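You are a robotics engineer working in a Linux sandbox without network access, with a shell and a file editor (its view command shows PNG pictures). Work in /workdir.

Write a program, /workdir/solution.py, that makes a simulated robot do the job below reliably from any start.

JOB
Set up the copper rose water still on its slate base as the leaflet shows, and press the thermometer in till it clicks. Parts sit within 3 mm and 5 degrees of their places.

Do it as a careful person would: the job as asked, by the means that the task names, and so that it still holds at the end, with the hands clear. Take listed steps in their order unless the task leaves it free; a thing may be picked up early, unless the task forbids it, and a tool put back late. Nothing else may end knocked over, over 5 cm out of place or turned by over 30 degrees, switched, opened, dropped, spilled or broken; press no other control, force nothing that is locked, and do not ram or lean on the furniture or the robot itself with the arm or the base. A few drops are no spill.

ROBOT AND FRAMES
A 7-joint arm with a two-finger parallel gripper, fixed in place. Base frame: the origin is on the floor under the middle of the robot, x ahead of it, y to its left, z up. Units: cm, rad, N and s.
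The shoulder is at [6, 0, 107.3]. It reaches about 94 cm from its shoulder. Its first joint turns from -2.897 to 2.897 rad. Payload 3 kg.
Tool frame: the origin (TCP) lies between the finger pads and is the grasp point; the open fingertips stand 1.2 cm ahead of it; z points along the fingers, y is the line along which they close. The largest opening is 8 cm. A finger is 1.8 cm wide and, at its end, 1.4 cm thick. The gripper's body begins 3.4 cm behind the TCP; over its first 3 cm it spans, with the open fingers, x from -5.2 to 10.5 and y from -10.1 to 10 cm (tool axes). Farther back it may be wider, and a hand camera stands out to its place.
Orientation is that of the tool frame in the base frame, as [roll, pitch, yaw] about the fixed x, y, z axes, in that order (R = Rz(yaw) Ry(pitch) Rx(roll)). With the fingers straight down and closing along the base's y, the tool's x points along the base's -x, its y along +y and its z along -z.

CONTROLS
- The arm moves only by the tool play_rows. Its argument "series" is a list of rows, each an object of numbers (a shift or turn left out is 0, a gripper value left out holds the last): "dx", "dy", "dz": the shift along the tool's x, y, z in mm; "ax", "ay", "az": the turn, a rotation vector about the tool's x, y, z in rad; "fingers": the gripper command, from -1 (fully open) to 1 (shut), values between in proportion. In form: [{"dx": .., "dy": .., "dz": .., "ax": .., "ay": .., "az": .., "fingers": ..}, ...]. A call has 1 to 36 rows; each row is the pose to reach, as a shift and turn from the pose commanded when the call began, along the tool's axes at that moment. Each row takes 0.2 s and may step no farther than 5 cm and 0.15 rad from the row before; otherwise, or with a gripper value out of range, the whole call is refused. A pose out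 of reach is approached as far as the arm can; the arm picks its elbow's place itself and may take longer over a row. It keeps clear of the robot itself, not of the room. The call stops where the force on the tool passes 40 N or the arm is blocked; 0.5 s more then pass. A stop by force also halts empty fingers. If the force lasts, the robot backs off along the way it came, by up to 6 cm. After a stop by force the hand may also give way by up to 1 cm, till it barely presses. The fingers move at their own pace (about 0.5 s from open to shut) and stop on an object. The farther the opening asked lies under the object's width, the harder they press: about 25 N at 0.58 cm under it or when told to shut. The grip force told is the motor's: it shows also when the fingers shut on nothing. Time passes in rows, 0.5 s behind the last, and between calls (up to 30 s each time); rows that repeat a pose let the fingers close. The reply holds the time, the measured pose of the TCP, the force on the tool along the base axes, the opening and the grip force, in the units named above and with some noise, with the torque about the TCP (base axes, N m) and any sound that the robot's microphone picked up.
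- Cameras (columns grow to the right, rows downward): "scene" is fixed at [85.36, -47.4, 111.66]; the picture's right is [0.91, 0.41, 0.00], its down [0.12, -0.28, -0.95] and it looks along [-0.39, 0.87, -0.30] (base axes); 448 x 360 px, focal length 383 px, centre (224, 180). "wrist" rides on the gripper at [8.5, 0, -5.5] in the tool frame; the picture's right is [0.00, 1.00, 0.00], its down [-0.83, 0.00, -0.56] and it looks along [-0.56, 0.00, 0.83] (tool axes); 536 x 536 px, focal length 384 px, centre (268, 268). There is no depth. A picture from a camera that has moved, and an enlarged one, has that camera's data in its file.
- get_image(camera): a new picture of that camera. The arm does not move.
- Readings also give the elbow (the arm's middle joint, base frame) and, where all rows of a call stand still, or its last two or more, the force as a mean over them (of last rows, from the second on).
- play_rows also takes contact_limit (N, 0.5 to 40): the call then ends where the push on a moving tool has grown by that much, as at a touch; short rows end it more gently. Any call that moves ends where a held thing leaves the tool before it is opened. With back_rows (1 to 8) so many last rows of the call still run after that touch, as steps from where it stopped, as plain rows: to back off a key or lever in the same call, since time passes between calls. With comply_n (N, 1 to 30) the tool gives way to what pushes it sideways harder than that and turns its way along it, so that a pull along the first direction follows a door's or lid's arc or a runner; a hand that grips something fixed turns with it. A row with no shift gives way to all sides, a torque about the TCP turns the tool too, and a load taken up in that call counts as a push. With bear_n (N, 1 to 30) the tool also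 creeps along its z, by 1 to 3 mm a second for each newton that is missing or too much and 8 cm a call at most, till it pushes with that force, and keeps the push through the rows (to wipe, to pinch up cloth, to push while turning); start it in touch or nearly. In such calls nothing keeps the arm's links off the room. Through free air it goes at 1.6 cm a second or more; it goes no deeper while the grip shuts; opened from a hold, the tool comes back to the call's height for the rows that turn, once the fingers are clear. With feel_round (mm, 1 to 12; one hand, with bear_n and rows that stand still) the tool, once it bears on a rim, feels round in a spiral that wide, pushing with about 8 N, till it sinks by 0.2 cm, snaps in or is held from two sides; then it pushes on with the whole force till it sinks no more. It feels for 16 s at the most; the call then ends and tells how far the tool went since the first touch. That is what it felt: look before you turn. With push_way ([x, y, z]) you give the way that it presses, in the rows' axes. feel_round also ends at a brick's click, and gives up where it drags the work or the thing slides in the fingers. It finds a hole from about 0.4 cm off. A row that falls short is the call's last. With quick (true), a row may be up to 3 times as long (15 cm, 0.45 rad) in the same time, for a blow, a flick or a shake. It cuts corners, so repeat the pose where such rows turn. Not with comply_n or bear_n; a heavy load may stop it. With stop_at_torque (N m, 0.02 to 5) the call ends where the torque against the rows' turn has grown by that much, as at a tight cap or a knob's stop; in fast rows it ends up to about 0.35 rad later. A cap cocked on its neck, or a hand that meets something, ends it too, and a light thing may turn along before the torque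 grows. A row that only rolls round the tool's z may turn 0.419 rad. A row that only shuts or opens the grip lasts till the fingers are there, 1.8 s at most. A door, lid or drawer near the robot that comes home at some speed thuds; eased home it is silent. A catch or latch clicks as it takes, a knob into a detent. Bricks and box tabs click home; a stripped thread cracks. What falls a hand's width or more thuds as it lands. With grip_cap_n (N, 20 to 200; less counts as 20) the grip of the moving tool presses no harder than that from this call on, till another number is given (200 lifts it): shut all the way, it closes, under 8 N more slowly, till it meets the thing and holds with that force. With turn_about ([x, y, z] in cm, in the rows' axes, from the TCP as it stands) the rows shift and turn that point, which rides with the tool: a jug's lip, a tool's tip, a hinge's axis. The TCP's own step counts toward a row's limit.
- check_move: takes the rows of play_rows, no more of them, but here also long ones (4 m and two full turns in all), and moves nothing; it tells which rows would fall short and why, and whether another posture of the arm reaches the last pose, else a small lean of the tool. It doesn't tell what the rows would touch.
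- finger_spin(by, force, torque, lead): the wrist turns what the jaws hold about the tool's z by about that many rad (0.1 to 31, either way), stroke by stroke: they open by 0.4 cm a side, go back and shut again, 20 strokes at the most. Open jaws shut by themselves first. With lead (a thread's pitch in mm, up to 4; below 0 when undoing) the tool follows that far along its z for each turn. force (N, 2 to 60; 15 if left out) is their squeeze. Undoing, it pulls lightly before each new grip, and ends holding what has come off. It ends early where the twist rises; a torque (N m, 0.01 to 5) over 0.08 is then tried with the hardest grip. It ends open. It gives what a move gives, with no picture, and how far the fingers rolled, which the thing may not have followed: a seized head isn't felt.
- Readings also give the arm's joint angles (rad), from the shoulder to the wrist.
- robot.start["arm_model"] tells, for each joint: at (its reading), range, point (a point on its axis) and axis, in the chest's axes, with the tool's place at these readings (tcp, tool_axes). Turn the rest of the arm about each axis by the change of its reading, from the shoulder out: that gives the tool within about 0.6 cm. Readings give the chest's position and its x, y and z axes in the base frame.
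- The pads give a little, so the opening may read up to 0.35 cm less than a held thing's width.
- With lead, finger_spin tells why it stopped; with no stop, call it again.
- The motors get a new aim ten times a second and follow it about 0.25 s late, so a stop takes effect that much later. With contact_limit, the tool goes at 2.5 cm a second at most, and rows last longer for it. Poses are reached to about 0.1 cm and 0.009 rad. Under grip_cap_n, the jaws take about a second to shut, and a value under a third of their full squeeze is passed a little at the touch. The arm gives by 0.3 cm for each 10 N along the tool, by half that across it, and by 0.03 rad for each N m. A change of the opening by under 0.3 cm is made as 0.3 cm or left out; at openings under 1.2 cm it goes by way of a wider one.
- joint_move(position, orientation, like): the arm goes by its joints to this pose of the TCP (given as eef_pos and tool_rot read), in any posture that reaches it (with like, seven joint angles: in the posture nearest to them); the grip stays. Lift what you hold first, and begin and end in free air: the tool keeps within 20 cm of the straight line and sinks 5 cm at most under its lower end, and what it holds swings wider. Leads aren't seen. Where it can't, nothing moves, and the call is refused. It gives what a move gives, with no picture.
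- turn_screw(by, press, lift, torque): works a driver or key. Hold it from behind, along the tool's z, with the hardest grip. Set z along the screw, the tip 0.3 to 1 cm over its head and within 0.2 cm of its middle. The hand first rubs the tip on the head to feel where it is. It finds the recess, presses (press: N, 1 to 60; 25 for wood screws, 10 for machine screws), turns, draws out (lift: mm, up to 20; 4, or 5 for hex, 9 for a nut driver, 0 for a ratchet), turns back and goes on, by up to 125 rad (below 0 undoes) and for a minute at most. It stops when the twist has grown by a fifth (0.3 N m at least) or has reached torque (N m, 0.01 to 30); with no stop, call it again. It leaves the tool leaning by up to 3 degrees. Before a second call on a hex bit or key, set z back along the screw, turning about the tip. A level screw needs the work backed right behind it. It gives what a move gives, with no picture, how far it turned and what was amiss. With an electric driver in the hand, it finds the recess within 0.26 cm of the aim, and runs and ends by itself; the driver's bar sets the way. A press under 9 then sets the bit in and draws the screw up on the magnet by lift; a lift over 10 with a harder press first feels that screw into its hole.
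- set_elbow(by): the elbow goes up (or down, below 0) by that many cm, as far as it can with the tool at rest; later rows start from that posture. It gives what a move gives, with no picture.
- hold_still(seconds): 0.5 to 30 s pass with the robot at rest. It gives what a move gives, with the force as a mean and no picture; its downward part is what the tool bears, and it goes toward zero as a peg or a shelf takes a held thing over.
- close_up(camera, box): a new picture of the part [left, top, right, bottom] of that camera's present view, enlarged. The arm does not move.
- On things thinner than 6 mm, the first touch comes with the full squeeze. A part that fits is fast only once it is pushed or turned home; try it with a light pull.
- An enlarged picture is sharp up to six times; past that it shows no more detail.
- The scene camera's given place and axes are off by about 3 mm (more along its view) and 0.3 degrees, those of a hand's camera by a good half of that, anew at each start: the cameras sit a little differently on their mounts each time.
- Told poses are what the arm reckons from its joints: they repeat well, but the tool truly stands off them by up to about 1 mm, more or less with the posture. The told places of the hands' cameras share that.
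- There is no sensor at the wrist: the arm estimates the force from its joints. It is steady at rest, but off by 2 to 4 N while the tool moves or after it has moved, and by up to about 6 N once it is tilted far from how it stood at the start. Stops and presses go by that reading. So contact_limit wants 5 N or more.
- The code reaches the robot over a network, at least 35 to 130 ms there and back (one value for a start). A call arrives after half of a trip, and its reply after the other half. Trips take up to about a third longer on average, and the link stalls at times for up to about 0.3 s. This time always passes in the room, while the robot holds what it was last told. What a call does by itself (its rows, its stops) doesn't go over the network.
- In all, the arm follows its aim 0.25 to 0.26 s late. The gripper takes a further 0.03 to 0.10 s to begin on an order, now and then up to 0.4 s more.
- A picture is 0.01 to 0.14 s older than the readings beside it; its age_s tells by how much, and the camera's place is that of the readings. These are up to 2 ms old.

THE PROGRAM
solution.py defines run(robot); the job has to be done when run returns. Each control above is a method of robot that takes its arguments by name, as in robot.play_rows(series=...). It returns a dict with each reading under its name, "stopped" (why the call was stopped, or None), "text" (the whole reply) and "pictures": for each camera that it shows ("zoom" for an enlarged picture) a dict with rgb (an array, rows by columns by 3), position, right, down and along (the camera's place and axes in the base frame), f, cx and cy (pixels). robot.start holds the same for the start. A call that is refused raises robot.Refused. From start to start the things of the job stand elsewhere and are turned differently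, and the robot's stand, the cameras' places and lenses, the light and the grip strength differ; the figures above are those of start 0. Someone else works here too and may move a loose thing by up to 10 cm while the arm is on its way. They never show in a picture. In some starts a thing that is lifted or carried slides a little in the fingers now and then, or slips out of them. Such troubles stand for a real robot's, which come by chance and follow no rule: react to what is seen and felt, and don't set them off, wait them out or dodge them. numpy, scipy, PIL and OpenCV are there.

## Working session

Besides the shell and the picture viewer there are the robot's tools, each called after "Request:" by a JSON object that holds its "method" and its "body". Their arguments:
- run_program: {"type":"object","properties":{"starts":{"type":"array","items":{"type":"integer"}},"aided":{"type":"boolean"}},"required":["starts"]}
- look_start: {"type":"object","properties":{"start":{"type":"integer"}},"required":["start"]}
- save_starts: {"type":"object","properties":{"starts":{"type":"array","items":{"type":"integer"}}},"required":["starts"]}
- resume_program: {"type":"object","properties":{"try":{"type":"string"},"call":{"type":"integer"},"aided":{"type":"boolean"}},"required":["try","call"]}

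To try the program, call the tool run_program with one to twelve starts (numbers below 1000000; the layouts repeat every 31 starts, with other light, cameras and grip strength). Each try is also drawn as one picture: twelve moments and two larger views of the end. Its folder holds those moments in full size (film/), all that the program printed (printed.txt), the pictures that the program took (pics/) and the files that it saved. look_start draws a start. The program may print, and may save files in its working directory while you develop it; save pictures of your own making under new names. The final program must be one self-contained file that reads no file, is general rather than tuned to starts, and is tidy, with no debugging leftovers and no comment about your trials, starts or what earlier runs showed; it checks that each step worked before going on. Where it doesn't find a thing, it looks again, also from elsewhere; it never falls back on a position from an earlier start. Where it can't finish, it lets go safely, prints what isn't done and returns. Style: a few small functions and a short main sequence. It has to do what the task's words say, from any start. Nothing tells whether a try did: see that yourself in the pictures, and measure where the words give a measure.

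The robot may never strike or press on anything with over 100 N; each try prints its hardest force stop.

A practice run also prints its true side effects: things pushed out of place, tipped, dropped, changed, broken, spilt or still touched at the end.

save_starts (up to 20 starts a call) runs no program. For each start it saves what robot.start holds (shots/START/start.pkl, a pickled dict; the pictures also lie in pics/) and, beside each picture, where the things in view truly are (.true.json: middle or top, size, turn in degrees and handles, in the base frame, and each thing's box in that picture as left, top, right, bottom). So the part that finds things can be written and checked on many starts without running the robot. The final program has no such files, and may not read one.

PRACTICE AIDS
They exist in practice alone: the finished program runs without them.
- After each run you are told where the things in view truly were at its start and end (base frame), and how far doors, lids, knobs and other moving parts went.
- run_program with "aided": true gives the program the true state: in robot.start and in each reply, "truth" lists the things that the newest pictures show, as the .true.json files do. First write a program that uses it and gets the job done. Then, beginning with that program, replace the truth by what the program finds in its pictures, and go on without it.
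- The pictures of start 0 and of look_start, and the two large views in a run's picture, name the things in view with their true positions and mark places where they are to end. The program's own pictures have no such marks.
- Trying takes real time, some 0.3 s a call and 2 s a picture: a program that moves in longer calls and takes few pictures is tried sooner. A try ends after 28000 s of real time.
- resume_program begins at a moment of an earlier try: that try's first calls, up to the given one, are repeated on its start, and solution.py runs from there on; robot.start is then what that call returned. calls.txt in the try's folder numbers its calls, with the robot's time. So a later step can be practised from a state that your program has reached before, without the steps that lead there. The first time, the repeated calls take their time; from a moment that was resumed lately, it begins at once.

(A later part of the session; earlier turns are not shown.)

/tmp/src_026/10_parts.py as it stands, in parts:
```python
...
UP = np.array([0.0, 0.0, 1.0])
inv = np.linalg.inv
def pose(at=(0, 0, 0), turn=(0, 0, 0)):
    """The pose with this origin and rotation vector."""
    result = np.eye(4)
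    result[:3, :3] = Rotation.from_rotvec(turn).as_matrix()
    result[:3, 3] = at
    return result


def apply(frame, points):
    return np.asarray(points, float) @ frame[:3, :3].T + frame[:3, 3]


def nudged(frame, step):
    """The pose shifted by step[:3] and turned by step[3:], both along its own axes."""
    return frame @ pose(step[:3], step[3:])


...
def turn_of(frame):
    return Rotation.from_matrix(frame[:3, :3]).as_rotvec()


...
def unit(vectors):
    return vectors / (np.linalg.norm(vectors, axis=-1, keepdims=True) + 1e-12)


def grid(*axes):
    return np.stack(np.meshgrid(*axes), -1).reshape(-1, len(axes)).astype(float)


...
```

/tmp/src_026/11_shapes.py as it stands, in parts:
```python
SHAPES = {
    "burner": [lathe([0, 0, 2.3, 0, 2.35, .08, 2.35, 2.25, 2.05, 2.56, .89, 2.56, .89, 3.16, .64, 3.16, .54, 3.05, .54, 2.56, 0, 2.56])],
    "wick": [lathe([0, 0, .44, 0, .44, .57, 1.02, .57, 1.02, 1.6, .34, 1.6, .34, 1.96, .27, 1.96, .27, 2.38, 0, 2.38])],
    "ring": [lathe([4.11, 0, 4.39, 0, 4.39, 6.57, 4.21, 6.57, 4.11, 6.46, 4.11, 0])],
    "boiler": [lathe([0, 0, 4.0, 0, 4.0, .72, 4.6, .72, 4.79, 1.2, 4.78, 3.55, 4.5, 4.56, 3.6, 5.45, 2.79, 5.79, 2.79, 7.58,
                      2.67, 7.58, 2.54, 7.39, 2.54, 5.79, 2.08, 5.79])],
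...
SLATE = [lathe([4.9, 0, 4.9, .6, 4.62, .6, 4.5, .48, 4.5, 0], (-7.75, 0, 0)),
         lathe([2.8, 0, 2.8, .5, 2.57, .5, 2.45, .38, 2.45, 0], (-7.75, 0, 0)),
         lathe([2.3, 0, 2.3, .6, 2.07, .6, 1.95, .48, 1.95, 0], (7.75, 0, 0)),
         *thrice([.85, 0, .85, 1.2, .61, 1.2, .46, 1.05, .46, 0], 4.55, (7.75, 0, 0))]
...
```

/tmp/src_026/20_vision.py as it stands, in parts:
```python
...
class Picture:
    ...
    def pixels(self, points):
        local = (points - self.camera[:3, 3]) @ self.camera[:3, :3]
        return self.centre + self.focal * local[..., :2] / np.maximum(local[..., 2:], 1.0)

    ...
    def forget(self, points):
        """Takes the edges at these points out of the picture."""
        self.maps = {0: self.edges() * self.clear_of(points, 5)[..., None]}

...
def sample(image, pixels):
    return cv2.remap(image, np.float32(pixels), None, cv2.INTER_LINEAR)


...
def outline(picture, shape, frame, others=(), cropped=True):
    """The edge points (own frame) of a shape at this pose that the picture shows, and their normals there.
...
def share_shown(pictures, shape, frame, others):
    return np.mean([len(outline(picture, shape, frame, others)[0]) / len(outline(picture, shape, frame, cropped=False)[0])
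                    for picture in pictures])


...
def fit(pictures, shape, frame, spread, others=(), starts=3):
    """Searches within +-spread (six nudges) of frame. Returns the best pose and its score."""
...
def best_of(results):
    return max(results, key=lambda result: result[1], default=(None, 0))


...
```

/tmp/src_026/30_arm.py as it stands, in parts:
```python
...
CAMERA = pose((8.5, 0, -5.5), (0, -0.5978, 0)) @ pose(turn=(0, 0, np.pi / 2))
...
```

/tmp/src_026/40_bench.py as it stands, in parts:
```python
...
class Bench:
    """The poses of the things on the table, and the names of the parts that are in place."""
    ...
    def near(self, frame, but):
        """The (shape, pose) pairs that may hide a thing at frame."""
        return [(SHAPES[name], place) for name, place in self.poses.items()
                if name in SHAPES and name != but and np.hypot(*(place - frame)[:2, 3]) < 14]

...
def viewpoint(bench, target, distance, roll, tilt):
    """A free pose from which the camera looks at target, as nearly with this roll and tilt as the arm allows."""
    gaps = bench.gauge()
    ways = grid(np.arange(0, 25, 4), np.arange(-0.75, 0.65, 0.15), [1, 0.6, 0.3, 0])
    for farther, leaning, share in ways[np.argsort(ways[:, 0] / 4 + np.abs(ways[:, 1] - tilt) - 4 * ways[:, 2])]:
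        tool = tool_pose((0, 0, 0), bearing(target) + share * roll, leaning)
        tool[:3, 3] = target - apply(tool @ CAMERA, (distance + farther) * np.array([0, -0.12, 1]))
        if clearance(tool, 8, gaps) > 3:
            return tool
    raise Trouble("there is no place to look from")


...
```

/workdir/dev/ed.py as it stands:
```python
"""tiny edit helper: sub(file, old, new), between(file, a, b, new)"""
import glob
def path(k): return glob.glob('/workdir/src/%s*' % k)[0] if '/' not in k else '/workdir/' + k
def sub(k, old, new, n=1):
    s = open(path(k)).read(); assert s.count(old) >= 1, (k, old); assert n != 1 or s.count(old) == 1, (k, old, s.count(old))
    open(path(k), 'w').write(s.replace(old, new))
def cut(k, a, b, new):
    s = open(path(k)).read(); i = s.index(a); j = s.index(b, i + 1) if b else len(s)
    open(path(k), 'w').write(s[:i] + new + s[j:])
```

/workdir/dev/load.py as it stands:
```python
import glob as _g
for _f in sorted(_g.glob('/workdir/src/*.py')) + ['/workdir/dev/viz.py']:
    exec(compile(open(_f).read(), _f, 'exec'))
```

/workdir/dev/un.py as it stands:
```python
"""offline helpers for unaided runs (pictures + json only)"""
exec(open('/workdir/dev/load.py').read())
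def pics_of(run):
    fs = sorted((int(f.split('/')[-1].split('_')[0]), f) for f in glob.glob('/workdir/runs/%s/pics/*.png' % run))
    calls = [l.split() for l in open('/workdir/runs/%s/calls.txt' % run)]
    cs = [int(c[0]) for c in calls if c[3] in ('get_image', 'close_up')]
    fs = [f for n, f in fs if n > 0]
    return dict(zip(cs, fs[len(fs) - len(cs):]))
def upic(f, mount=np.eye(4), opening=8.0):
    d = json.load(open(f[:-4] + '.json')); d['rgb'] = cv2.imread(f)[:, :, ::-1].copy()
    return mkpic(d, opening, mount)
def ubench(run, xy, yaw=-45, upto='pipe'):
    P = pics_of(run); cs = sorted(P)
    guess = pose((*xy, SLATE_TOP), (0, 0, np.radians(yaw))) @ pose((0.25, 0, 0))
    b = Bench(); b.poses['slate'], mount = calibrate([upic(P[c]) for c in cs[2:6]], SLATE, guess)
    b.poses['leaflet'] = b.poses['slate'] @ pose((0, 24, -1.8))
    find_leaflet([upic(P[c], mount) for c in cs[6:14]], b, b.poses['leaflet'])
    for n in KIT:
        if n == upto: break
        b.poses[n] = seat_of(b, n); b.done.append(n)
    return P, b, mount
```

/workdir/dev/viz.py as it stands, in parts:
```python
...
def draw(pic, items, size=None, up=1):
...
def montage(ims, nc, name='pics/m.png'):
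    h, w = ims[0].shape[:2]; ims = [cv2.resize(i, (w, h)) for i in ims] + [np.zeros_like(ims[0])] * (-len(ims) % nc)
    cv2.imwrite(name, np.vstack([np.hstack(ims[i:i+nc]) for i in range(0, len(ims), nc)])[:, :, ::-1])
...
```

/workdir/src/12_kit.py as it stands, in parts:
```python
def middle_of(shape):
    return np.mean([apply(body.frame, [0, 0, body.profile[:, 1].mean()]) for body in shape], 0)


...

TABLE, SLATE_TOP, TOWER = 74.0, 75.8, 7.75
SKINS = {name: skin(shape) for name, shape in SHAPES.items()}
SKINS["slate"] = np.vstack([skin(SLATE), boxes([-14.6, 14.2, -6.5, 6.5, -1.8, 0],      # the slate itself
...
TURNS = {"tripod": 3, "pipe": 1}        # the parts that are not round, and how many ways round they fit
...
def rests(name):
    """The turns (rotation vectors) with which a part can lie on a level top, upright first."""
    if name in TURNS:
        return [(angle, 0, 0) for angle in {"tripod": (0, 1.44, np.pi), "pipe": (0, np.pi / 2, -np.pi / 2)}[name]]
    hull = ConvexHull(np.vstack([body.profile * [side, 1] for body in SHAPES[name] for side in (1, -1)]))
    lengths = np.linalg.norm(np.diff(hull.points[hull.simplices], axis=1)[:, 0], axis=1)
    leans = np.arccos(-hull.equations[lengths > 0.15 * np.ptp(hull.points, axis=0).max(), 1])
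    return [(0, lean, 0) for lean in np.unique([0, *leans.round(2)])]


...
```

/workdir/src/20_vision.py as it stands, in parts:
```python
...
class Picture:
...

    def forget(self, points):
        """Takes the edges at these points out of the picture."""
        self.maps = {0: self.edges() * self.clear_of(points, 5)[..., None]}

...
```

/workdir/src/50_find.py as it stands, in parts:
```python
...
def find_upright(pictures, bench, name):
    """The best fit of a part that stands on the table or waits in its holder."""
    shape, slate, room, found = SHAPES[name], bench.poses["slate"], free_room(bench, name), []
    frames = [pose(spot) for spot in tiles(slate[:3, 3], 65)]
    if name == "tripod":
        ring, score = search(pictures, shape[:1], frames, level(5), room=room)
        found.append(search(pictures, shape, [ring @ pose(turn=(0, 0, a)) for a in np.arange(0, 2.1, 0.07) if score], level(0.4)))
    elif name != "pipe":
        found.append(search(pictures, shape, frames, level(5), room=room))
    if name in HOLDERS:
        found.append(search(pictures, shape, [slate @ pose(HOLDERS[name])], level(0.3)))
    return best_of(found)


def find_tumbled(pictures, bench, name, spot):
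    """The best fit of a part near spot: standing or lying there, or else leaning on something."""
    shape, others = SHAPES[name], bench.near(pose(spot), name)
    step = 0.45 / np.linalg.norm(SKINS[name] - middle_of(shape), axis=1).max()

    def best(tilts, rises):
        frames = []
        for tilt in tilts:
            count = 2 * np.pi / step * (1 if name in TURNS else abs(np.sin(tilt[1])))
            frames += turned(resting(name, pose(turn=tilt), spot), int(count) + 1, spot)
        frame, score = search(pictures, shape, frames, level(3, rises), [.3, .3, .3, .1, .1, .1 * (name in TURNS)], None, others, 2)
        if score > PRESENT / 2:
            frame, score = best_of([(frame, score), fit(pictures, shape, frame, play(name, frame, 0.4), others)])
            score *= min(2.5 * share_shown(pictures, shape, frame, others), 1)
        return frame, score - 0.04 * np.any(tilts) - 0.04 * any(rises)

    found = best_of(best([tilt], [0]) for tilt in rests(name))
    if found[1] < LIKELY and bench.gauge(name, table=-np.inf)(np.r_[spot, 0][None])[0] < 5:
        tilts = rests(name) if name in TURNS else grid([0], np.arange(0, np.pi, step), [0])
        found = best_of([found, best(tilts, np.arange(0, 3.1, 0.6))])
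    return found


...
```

View /workdir/pics/m.png

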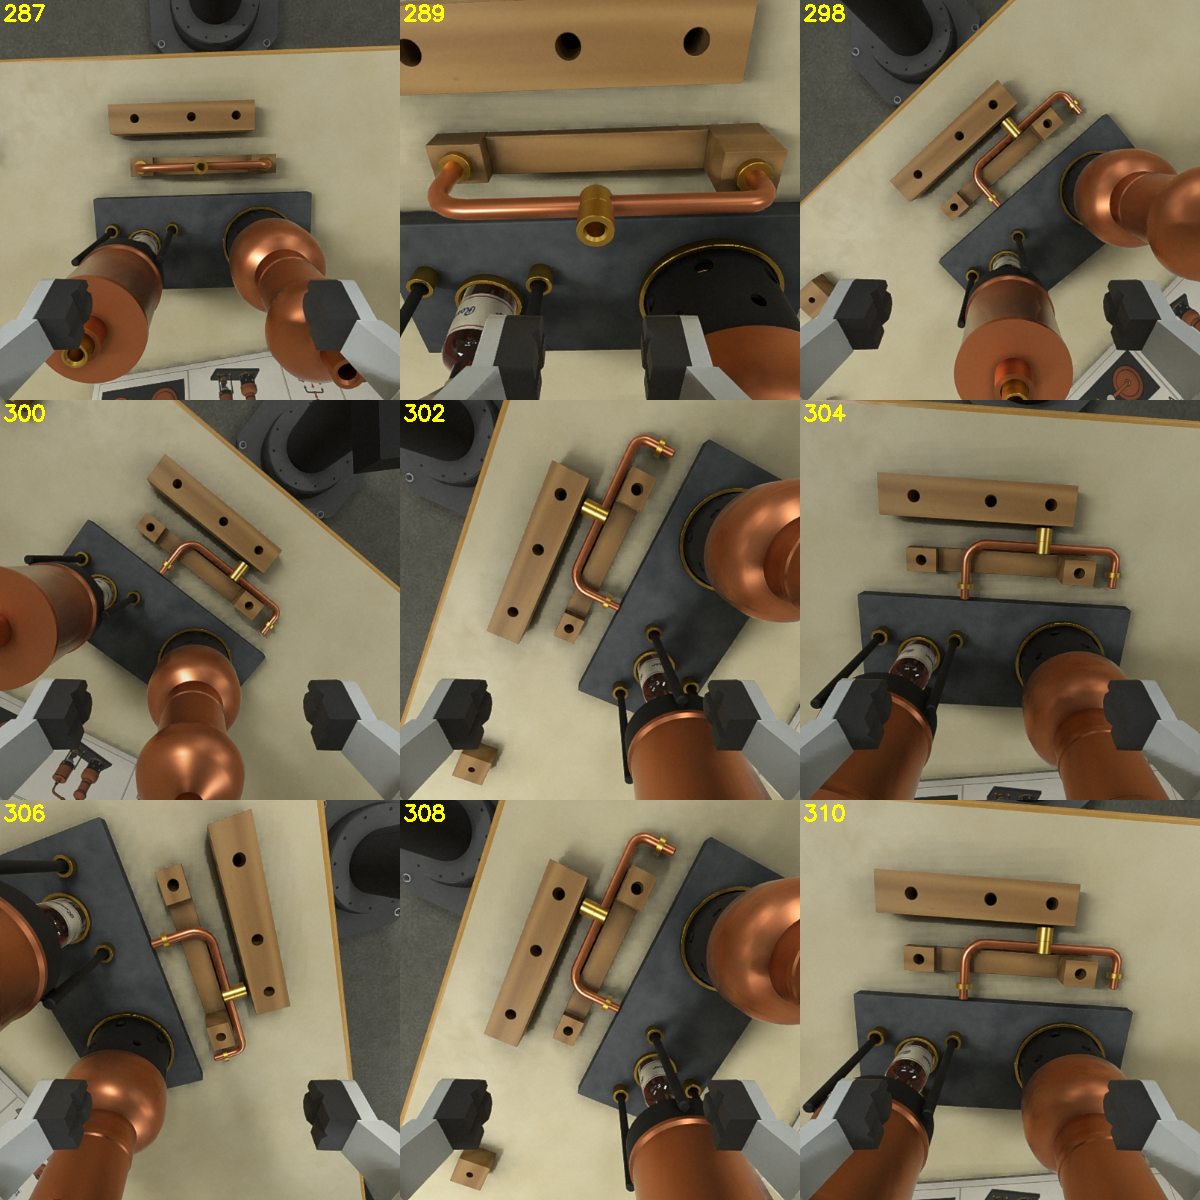

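```bash
cd /workdir && cat > /tmp/a.py <<'E'
exec(open('/workdir/dev/un.py').read())
P, b, mount = ubench('026_start113', (47.9, 39.5))
S = b.poses['slate']
def looks(cs, spot):
    pictures = [upic(P[c], mount) for c in cs]
    for picture in pictures:
        for shape, frame in b.near(pose(spot), None) + [(SLATE, S)]:
            picture.forget(apply(frame, outline(picture, shape, frame, b.near(frame, None))[0]))
    return pictures
def spot_of(c):
    p = upic(P[c]); cam = p.told; d = cam[:3, :3] @ [0, -0.12, 1]; return np.r_[(cam[:3, 3] + d * (76 - cam[2, 3]) / d[2])[:2], 74]
for c in (304, 310, 316, 322, 330, 338): print(c, apply(inv(S), spot_of(c)))
guess = S @ pose((-5.6, -6.6, -0.5), (1.63, 0, 0))
pics = looks((302, 304, 306), spot_of(304))
F, s = fit(pics, SHAPES['pipe'], guess, [1, 1, 1, .2, .1, .1], b.near(guess, 'pipe'))
print(s, (inv(S) @ F).round(2), share_shown(pics, SHAPES['pipe'], F, b.near(guess, 'pipe')), apply(inv(S) @ F, middle_of(SHAPES['pipe'])))
pickle.dump((F, b.poses, mount), open('/workdir/dev/pipe113.pkl', 'wb'))
montage([draw(p, [(SHAPES['pipe'], F)]) for p in pics[:2]], 2)
for cs in ((302, 304, 306), (308, 310, 312)):
    t = time.time(); G, s = find_tumbled(looks(cs, spot_of(cs[1])), b, 'pipe', spot_of(cs[1])); print(s, (inv(F) @ G)[:3, 3], time.time() - t)
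t = time.time(); sp = np.r_[apply(F, middle_of(SHAPES['pipe']))[:2] + 1, 74]; G, s = find_tumbled(pics, b, 'pipe', sp); print(s, (inv(F) @ G)[:3, 3], time.time() - t)
E
python3 /tmp/a.py
```

```text
304 [ -0.371 -10.389  -1.799]
310 [ -0.413 -10.357  -1.799]
316 [ -0.757 -13.037  -1.799]
322 [ 3.168 -8.031 -1.799]
330 [ -4.767 -13.295  -1.799]
338 [-0.135  0.507 -1.799]
0.20617138 [[ 1.    0.09  0.01 -4.58]
 [ 0.02 -0.09 -1.   -6.5 ]
 [-0.09  0.99 -0.09 -1.02]
 [ 0.    0.    0.    1.  ]] 1.0 [ -4.526 -10.726  -1.413]
-0.00882281391444896 [1.456 0.323 0.928] 27.082902669906616
-0.007478684395416754 [5.53  0.436 6.689] 27.41981530189514
0.11737304910742591 [ 4.319 -0.102  3.004] 26.445389986038208
```

View /workdir/pics/m.png

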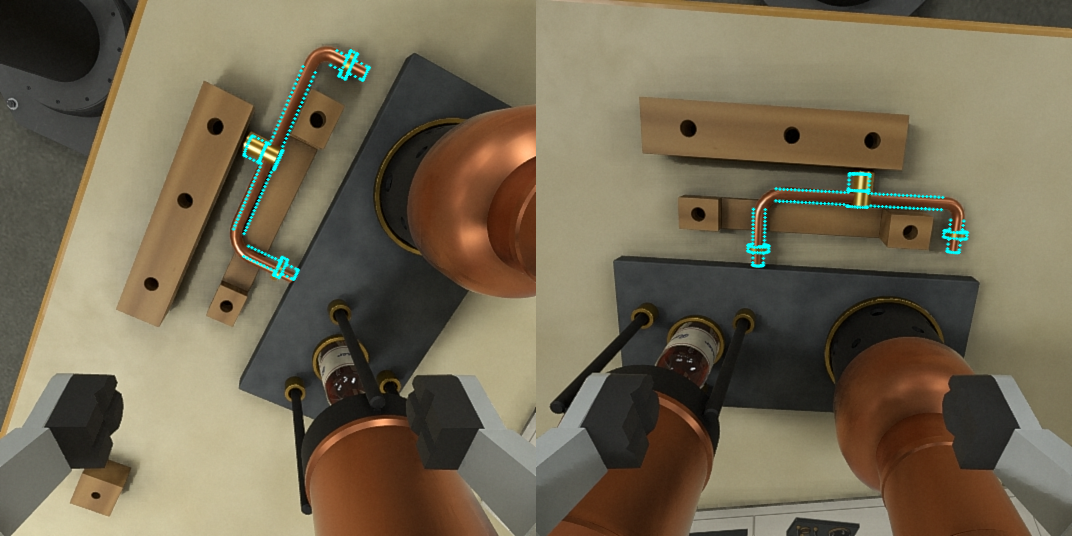

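```bash
cd /workdir && cat > /tmp/a.py <<'E'
exec(open('/workdir/dev/un.py').read())
ims = []
def cue(p):
    red = np.log((p.rgb[..., 0] + 10) / (p.rgb[..., 1] + 10)); return red - np.median(red)
for run, cs in (('026_start113', (302, 304)), ('026_start114', None), ('026_start115', None), ('026_start117', None), ('026_start120', (447,)), ('026_start121', None)):
    P = pics_of(run)
    if cs is None: cs = [[c for c in sorted(P) if 'wrist' in P[c]][-2]]
    for c in cs:
        p = upic(P[c]); r = cue(p)
        th = cv2.morphologyEx(cv2.GaussianBlur(r, (0, 0), 1.5), cv2.MORPH_TOPHAT, np.ones((21, 21)))
        ims.append(cv2.applyColorMap(np.uint8(np.clip(r / 0.7, 0, 1) * 255), cv2.COLORMAP_TURBO)[90:420, 100:430, ::-1])
        if len(ims) < 4: ims.append(cv2.applyColorMap(np.uint8(np.clip(th / 0.5, 0, 1) * 255), cv2.COLORMAP_TURBO)[90:420, 100:430, ::-1])
montage([np.ascontiguousarray(i) for i in ims], 3)
E
python3 /tmp/a.py
```

```text
(no output)
```

View /workdir/pics/m.png

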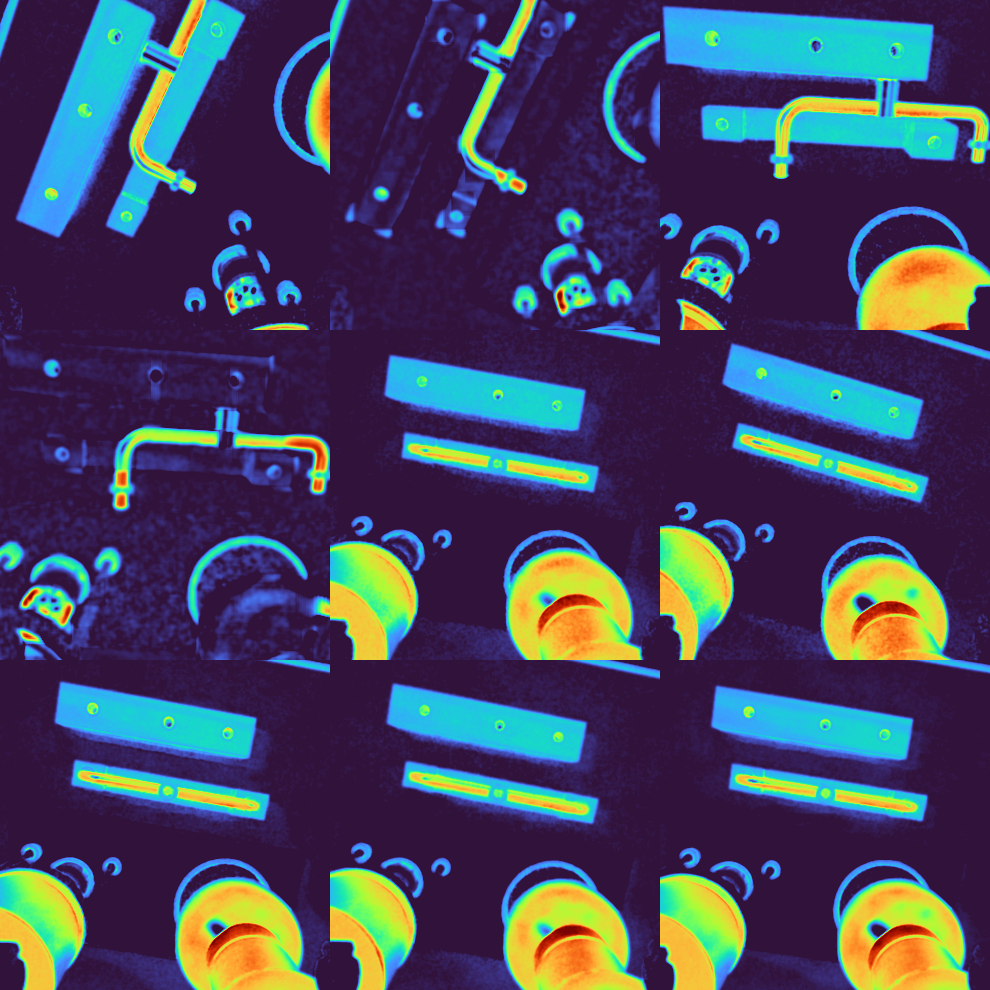

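```bash
cd /workdir && python3 - <<'E'
import sys; sys.path.insert(0,'dev')
from ed import *
sub('20', '''    def forget(self, points):''', '''    def thin_copper(self):
        """Per pixel, how much redder it is than what lies a finger's width to its sides."""
        redness = np.log((self.rgb[..., 0] + 10) / (self.rgb[..., 1] + 10))
        return cv2.morphologyEx(cv2.GaussianBlur(redness, (0, 0), 2.5), cv2.MORPH_TOPHAT, np.ones((27, 27)))

    def forget(self, points):''')
sub('50', '''def find_tumbled(pictures, bench, name, spot):
    """The best fit of a part near spot: standing or lying there, or else leaning on something."""
    shape, others = SHAPES[name], bench.near(pose(spot), name)
''', '''def find_pipe(pictures, others, spot):
    """The best fit of the pipe near spot, however it lies. Two copper points on its bar and one on a leg give a pose."""
    maps, random = [picture.thin_copper() for picture in pictures], np.random.default_rng(0)

    def copper(points):
        return sum(np.sqrt(sample(image, picture.pixels(points))) for picture, image in zip(pictures, maps))

    points = spot + random.uniform([-15, -15, 0.3], [15, 15, 11], (700, 700, 3))
    a, b, c = random.choice(points.reshape(-1, 3)[np.argsort(-copper(points).ravel())[:500]], (3, 30000))
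    x = unit(b - a)
    bend = a + x * np.sum((c - a) * x, 1, keepdims=True)
    z = unit(bend - c)
    frames = np.stack([x, np.cross(z, x), z, bend - TOWER * x - PIPE_BAR * z], 1)
    best = np.vstack([frames[copper(np.insert(PIPE_LINE, 3, 1, 1) @ frames).sum(1).argmax()].T, [0, 0, 0, 1]])
    return best_of(fit(pictures, SHAPES["pipe"], frame, [.4, .5, .4, .12, .04, .04], others)
                   for frame in (best, best @ pose(turn=np.pi * UP)))


def find_tumbled(pictures, bench, name, spot):
    """The best fit of a part near spot: standing or lying there, or else leaning on something."""
    shape, others = SHAPES[name], bench.near(pose(spot), name)
    if name == "pipe":
        return find_pipe(pictures, others, spot)
''')
sub('12', '''    if name in TURNS:
        return [(angle, 0, 0) for angle in {"tripod": (0, 1.44, np.pi), "pipe": (0, np.pi / 2, -np.pi / 2)}[name]]
''', '''    if name == "tripod":
        return [(lean, 0, 0) for lean in (0, 1.44, np.pi)]
''')
sub('12', '''TABLE, SLATE_TOP, TOWER = 74.0, 75.8, 7.75
''', '''TABLE, SLATE_TOP, TOWER, PIPE_BAR = 74.0, 75.8, 7.75, 5.76
PIPE_LINE = np.vstack([grid(np.arange(-6.5, 7), [0], [PIPE_BAR]), grid([-TOWER, TOWER], [0], np.arange(2.3, 5, 0.5))])
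''')
E
cat > /tmp/a.py <<'E'
exec(open('/workdir/dev/un.py').read())
P, b, mount = ubench('026_start113', (47.9, 39.5))
S = b.poses['slate']
def looks(cs, spot):
    pictures = [upic(P[c], mount) for c in cs]
    for picture in pictures:
        for shape, frame in b.near(pose(spot), None) + [(SLATE, S)]:
            picture.forget(apply(frame, outline(picture, shape, frame, b.near(frame, None))[0]))
    return pictures
def spot_of(c):
    p = upic(P[c]); cam = p.told; d = cam[:3, :3] @ [0, -0.12, 1]; return np.r_[(cam[:3, 3] + d * (76 - cam[2, 3]) / d[2])[:2], 74]
for cs in ((302, 304, 306), (308, 310, 312), (314, 316, 318), (320, 322, 324), (327, 330, 332), (335, 338, 341)):
    pics = looks(cs, spot_of(cs[1]))
    t = time.time(); G, s = find_tumbled(pics, b, 'pipe', spot_of(cs[1])); print('%.2f' % s, (inv(S) @ G)[:3, 3], turn_of(inv(S) @ G), '%.1f' % (time.time() - t))
    if cs[0] == 302: F = G; montage([draw(p, [(SHAPES['pipe'], F)])[:400] for p in pics[:2]], 2); pickle.dump((F, b.poses, mount), open('/workdir/dev/pipe113.pkl', 'wb'))
E
python3 /tmp/a.py
```

```text
Traceback (most recent call last):
  File "/tmp/a.py", line 14, in <module>
    t = time.time(); G, s = find_tumbled(pics, b, 'pipe', spot_of(cs[1])); print('%.2f' % s, (inv(S) @ G)[:3, 3], turn_of(inv(S) @ G), '%.1f' % (time.time() - t))
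                            ~~~~~~~~~~~~^^^^^^^^^^^^^^^^^^^^^^^^^^^^^^^^^
  File "/workdir/src/50_find.py", line 88, in find_tumbled
    return find_pipe(pictures, others, spot)
  File "/workdir/src/50_find.py", line 80, in find_pipe
    return best_of(fit(pictures, SHAPES["pipe"], frame, [.4, .5, .4, .12, .04, .04], others)
  File "/workdir/src/20_vision.py", line 259, in best_of
    return max(results, key=lambda result: result[1], default=(None, 0))
  File "/workdir/src/50_find.py", line 80, in <genexpr>
    return best_of(fit(pictures, SHAPES["pipe"], frame, [.4, .5, .4, .12, .04, .04], others)
                   ~~~^^^^^^^^^^^^^^^^^^^^^^^^^^^^^^^^^^^^^^^^^^^^^^^^^^^^^^^^^^^^^^^^^^^^^^
  File "/workdir/src/20_vision.py", line 208, in fit
    outlines = [outline(picture, shape, frame, others) for picture in pictures]
                ~~~~~~~^^^^^^^^^^^^^^^^^^^^^^^^^^^^^^^
  File "/workdir/src/20_vision.py", line 128, in outline
    eye = apply(inv(frame), picture.camera[:3, 3])
                ~~~^^^^^^^
numpy.linalg.LinAlgError: Singular matrix
```

```bash
cd /workdir && python3 - <<'E'
import sys; sys.path.insert(0,'dev')
from ed import *
sub('50', '''    a, b, c = random.choice(points.reshape(-1, 3)[np.argsort(-copper(points).ravel())[:500]], (3, 30000))
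''', '''    reddest = points.reshape(-1, 3)[np.argsort(-copper(points).ravel())[:500]]
    a, b, c = random.normal(random.choice(reddest, (3, 30000)), 0.05)
''')
E
python3 /tmp/a.py
```

```text
-0.03 [ -7.483 -11.636  -8.846] [ 0.057 -1.168 -0.087] 1.0
-0.18 [ -6.517 -11.321  -7.006] [ 0.979 -0.206  2.976] 1.0
-0.34 [-13.894 -11.484  -9.259] [-2.017  0.089 -2.116] 0.7
0.02 [ -5.136 -11.06   -5.508] [ 0.025 -0.23   0.003] 1.0
0.22 [-4.664 -6.687 -1.335] [ 1.545 -0.094  0.092] 0.9
-0.25 [ -6.573 -11.955  -4.159] [2.417 0.191 1.859] 0.9
```

View /workdir/pics/m.png

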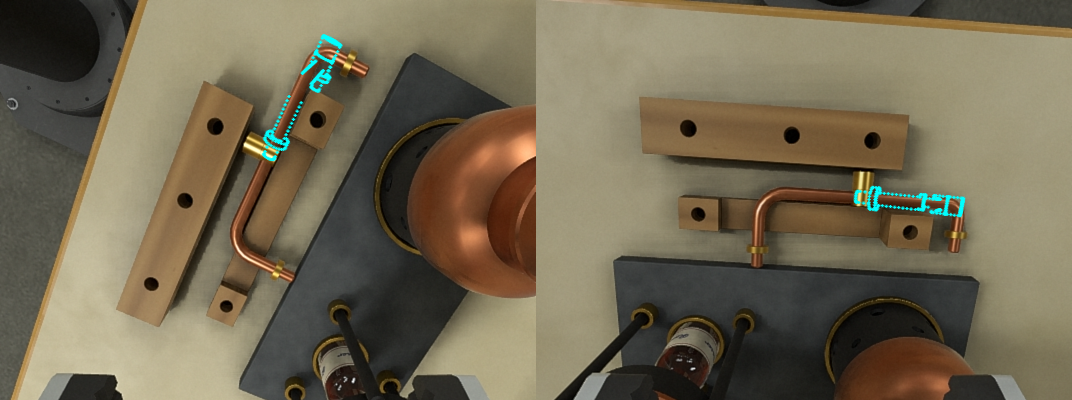

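```bash
cd /workdir && python3 - <<'E'
import sys; sys.path.insert(0,'dev')
from ed import *
cut('50', 'def find_pipe(', 'def find_tumbled(', '''def pipe_poses(points, random):
    """Poses of the pipe (x, y, z and origin as rows) with two of the points on its bar and a third on a leg."""
    a, b, c = random.normal(random.choice(points, (3, 30000)), 0.05)
    x = unit(b - a)
    bend = a + x * np.sum((c - a) * x, 1, keepdims=True)
    z = unit(bend - c)
    return np.stack([x, np.cross(z, x), z, bend - TOWER * x - PIPE_BAR * z], 1)


def find_pipe(pictures, others, spot):
    """The best fit of the pipe near spot, however it lies: it runs along as much thin copper as can be."""
    maps, random = [picture.thin_copper() for picture in pictures], np.random.default_rng(0)
    points = spot + random.uniform([-15, -15, 0.3], [15, 15, 11], (700, 700, 3))
    copper = sum(sample(image, picture.pixels(points)) for picture, image in zip(pictures, maps))
    poses = pipe_poses(points.reshape(-1, 3)[np.argsort(-copper.ravel())[:500]], random)
    lines = PIPE_LINE @ poses[:, :3] + poses[:, 3:]
    merit = sum(sample(image, picture.pixels(lines)) * np.linalg.norm(np.gradient(picture.pixels(lines), axis=1), axis=2)
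                for picture, image in zip(pictures, maps))
    best = np.vstack([poses[np.argmax(np.sum(merit * (lines[..., 2] > TABLE), 1))].T, [0, 0, 0, 1]])
    return best_of(fit(pictures, SHAPES["pipe"], frame, [.4, .5, .4, .12, .04, .04], others)
                   for frame in (best, best @ pose(turn=np.pi * UP)))


''')
sub('20', '''        return cv2.morphologyEx(cv2.GaussianBlur(redness, (0, 0), 2.5), cv2.MORPH_TOPHAT, np.ones((27, 27)))
''', '''        return np.sqrt(cv2.morphologyEx(cv2.GaussianBlur(redness, (0, 0), 2.5), cv2.MORPH_TOPHAT, np.ones((27, 27))))
''')
sub('12', '''PIPE_LINE = np.vstack([grid(np.arange(-6.5, 7), [0], [PIPE_BAR]), grid([-TOWER, TOWER], [0], np.arange(2.3, 5, 0.5))])
''', '''PIPE_LEG = grid([TOWER], [0], np.arange(2.3, 5.2, 0.7))
PIPE_LINE = np.vstack([PIPE_LEG * [-1, 1, 1], grid(np.linspace(-7, 7, 16), [0], [PIPE_BAR]), PIPE_LEG[::-1]])
''')
E
python3 /tmp/a.py
```

```text
0.23 [-4.369 -6.57  -0.425] [ 1.793 -0.004  0.008] 1.3
0.25 [-4.862 -6.666 -0.645] [ 1.617 -0.059  0.048] 1.5
0.25 [-4.638 -6.564 -0.009] [1.883 0.003 0.005] 1.1
0.28 [-4.722 -6.712  0.047] [ 1.731  0.008 -0.007] 1.5
0.31 [-4.707 -6.675 -0.271] [ 1.687 -0.032  0.026] 1.0
0.15 [-2.684 -5.74   5.482] [ 1.661  0.404 -0.72 ] 1.2
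```

```bash
cd /workdir && python3 - <<'E'
import sys; sys.path.insert(0,'dev')
from ed import *
cut('50', 'def pipe_poses(', 'def find_tumbled(', '''def pipe_poses(points, random):
    """Poses of the pipe that have two of the points on its bar and a third on a leg."""
    a, b, c = random.normal(random.choice(points, (3, 30000)), 0.05)
    x = unit(b - a)
    bend = a + x * np.sum((c - a) * x, 1, keepdims=True)
    z = unit(bend - c)
    return np.insert(np.dstack([x, np.cross(z, x), z, bend - TOWER * x - PIPE_BAR * z]), 3, [0, 0, 0, 1], 1)


def find_pipe(pictures, others, spot):
    """The best fit of the pipe near spot, however it lies: it runs along as much thin copper as can be."""
    maps, random = [picture.thin_copper() for picture in pictures], np.random.default_rng(0)

    def copper(points):
        return np.array([sample(image, picture.pixels(points)) for picture, image in zip(pictures, maps)])

    def likeliest(frames):
        lines = PIPE_LINE @ frames[:, :3, :3].transpose(0, 2, 1) + frames[:, None, :3, 3]
        lengths = np.linalg.norm([np.gradient(picture.pixels(lines), axis=1) for picture in pictures], axis=3)
        return frames[np.sum(copper(lines) * np.minimum(lengths, 7) * (lines[..., 2] > TABLE), (0, 2)).argmax()]

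    points = spot + random.uniform([-15, -15, 0.3], [15, 15, 11], (700, 700, 3))
    best = likeliest(pipe_poses(points.reshape(-1, 3)[np.argsort(-copper(points).sum(0).ravel())[:500]], random))
    for width in (0.4, 0.25, 0.15, 0.1, 0.05):
        best = likeliest(np.array([nudged(best, step) for step in random.normal(0, width, (1500, 6)) * [1, 1, 1, .2, .1, .1]]))
    DBG.append(best)
    return best_of(fit(pictures, SHAPES["pipe"], frame, [.15, .3, .15, .06, .02, .02], others)
                   for frame in (best, best @ pose(turn=np.pi * UP)))


''')
E
sed -i 's/^S = b.poses/DBG = []; S = b.poses/; s/^    if cs\[0\] == 302/    print("    raw", (inv(S) @ DBG[-1])[:3, 3], turn_of(inv(S) @ DBG[-1]))\n    if cs[0] == 302/' /tmp/a.py; python3 /tmp/a.py
```

```text
0.26 [-4.687 -6.642 -0.644] [ 1.648 -0.001  0.002] 1.5
    raw [-4.796 -6.432 -1.099] [1.656 0.031 0.004]
0.18 [-5.077 -6.477 -1.052] [ 1.533 -0.093  0.087] 1.4
    raw [-5.045 -6.434 -0.815] [ 1.593 -0.081  0.093]
0.25 [-4.739 -6.548 -0.101] [1.862 0.008 0.004] 1.0
    raw [-4.783 -6.584  0.24 ] [1.851 0.015 0.035]
0.29 [-4.748 -6.703 -0.026] [ 1.716 -0.005  0.005] 1.3
    raw [-4.945 -6.496 -0.296] [1.724 0.007 0.024]
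0.26 [-4.686 -6.613 -0.233] [ 1.723 -0.009  0.022] 1.1
    raw [-4.774 -6.406 -0.453] [1.685 0.001 0.044]
0.15 [-2.893 -5.942  3.171] [ 1.72   0.325 -0.557] 1.4
    raw [-2.851 -5.933  3.403] [ 1.696  0.344 -0.544]
```

```bash
cd /workdir && cat > /tmp/b.py <<'E'
exec(open('/workdir/dev/un.py').read())
P, b, mount = ubench('026_start113', (47.9, 39.5))
S = b.poses['slate']
for cs in ((302, 304, 306), (308, 310, 312), (314, 316, 318), (320, 322, 324), (327, 330, 332)):
    print(*[apply(inv(S), upic(P[c]).told[:3, 3]).round(1) for c in cs])
for spot in ((0, -10.4), (-20, -10), (20, 5), (-25, 10), (35, -10), (0, 10)):
    t = apply(S, (*spot, 0.2))
    print(spot, *[(apply(inv(S), (viewpoint(b, t, 28, *v) @ CAMERA)[:3, 3]) - [*spot, 0]).round(0) for v in ((-1.1, 0), (0.1, -0.45), (1.3, 0), (0.1, 0), (-1.5, 0.15), (1.5, 0.15), (0.1, -0.75))])
E
python3 /tmp/b.py
```

```text
[ -4.8 -12.6  28.5] [  0.1 -15.5  28.5] [  8.4 -13.2  27.4]
[ -4.8 -12.6  27.9] [  0.1 -15.5  27.9] [  4.6 -12.   27.9]
[-12.5 -18.6  25.2] [ -0.4 -18.   28. ] [ 11.7 -16.9  25.2]
[ -5.3 -11.3  26.9] [  3.2 -17.1  26.9] [ 21.7 -15.3  20.2]
[-15.9 -19.9  25.2] [ -3.9 -18.3  27.9] [  7.9 -16.   25.3]
(0, -10.4) [-5. -2. 28.] [ 0. -5. 28.] [ 5. -2. 28.] [  1. -13.  25.] [-9. -0. 27.] [ 9. -1. 27.] [ 0. -5. 28.]
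(-20, -10) [ -9. -10.  25.] [ 0. -1. 28.] [13.  1. 25.] [  6. -12.  25.] [-15.  -7.  23.] [12.  4. 25.] [-3.  7. 27.]
(20, 5) [-9. -1. 27.] [-1. -5. 28.] [11. -7. 25.] [-2. -9. 27.] [-9.  2. 27.] [15. -7. 23.] [-1. -5. 28.]
(-25, 10) [-9. -9. 25.] [ 2. -5. 28.] [13.  1. 25.] [  5. -12.  25.] [-15.  -6.  23.] [13.  3. 25.] [ 2. -5. 28.]
(35, -10) [-13.   2.  25.] [-0. -1. 28.] [  8. -10.  25.] [ -7. -11.  25.] [-14.   9.  23.] [ 12. -11.  23.] [-0. -1. 28.]
(0, 10) [ 3.  1. 28.] [ 0. -5. 28.] [-7.  2. 27.] [ 1. -9. 27.] [-9. -0. 27.] [ 9. -1. 27.] [ 0. -5. 28.]
```

```bash
cd /workdir && cat > /tmp/b.py <<'E'
exec(open('/workdir/dev/un.py').read())
src = open('/workdir/src/40_bench.py').read()
def vp(w):
    g = dict(globals()); exec(src.replace('np.abs(ways[:, 1] - tilt) - 4 *', '%s * np.abs(ways[:, 1] - tilt) - %s *' % w), g); return g['viewpoint']
A, B = vp((1, 4)), vp((6, 8))
P, b, mount = ubench('026_start113', (47.9, 39.5))
S = b.poses['slate']
for spot in ((0, -10.4), (-20, -10), (20, 5), (-25, 10), (35, -10), (0, 10), (0, -18)):
    t = apply(S, (*spot, 0.2))
    print(spot, *[(apply(inv(S), (B(b, t, 28, *v) @ CAMERA)[:3, 3]) - [*spot, 0]).round(0) for v in ((-1.1, 0), (0.1, -0.45), (1.3, 0), (0.1, 0))])
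for xy in ((47.9, 39.5), (37.3, 50.1), (44.4, 50.1), (37.3, 42.9), (44.4, 35.9), (40.9, 46.5)):
    b = Bench(); S = b.poses['slate'] = pose((*xy, SLATE_TOP), (0, 0, -np.pi / 4)); b.poses['leaflet'] = S @ pose((0, 12, -1.8))
    print(xy, 'calib', [np.abs(A(b, S[:3, 3], 33, r, 0) - B(b, S[:3, 3], 33, r, 0)).max().round(1) for r in (-1.5, 3.1, 1.5, 0)],
      'survey', [np.abs(A(b, t, 40, 0, -.45) - B(b, t, 40, 0, -.45)).max().round(0) for t in apply(S, grid((-39, -13, 13, 39), (-14, 12), [0]))])
E
python3 /tmp/b.py | sed 's/np.float64//g'
```

```text
(0, -10.4) [-13.  -6.  29.] [ 0. -5. 28.] [14. -5. 29.] [  1. -13.  25.]
(-20, -10) [ -9. -10.  25.] [ 0. -1. 28.] [13.  1. 25.] [  6. -12.  25.]
(20, 5) [-9. -1. 27.] [-1. -5. 28.] [11. -7. 25.] [-2. -9. 27.]
(-25, 10) [-9. -9. 25.] [ 2. -5. 28.] [13.  1. 25.] [  5. -12.  25.]
(35, -10) [-13.   2.  25.] [-0. -1. 28.] [  8. -10.  25.] [ -7. -11.  25.]
(0, 10) [-9. -4. 31.] [ 0. -5. 28.] [10. -3. 31.] [ 1. -9. 27.]
(0, -18) [-12.  -5.  25.] [ 0. -1. 28.] [12. -4. 25.] [  1. -13.  25.]
(47.9, 39.5) calib [(0.0), (0.0), (0.0), (0.0)] survey [(0.0), (0.0), (0.0), (0.0), (0.0), (0.0), (0.0), (0.0)]
(37.3, 50.1) calib [(0.0), (0.0), (0.0), (0.0)] survey [(0.0), (0.0), (0.0), (0.0), (0.0), (0.0), (0.0), (0.0)]
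(44.4, 50.1) calib [(0.0), (0.0), (0.0), (0.0)] survey [(0.0), (0.0), (0.0), (0.0), (0.0), (0.0), (0.0), (0.0)]
(37.3, 42.9) calib [(0.0), (0.0), (0.0), (0.0)] survey [(0.0), (0.0), (0.0), (0.0), (0.0), (0.0), (0.0), (0.0)]
(44.4, 35.9) calib [(0.0), (0.0), (0.0), (0.0)] survey [(0.0), (0.0), (0.0), (0.0), (0.0), (0.0), (0.0), (0.0)]
(40.9, 46.5) calib [(0.0), (0.0), (0.0), (0.0)] survey [(0.0), (0.0), (0.0), (0.0), (0.0), (0.0), (0.0), (0.0)]
```

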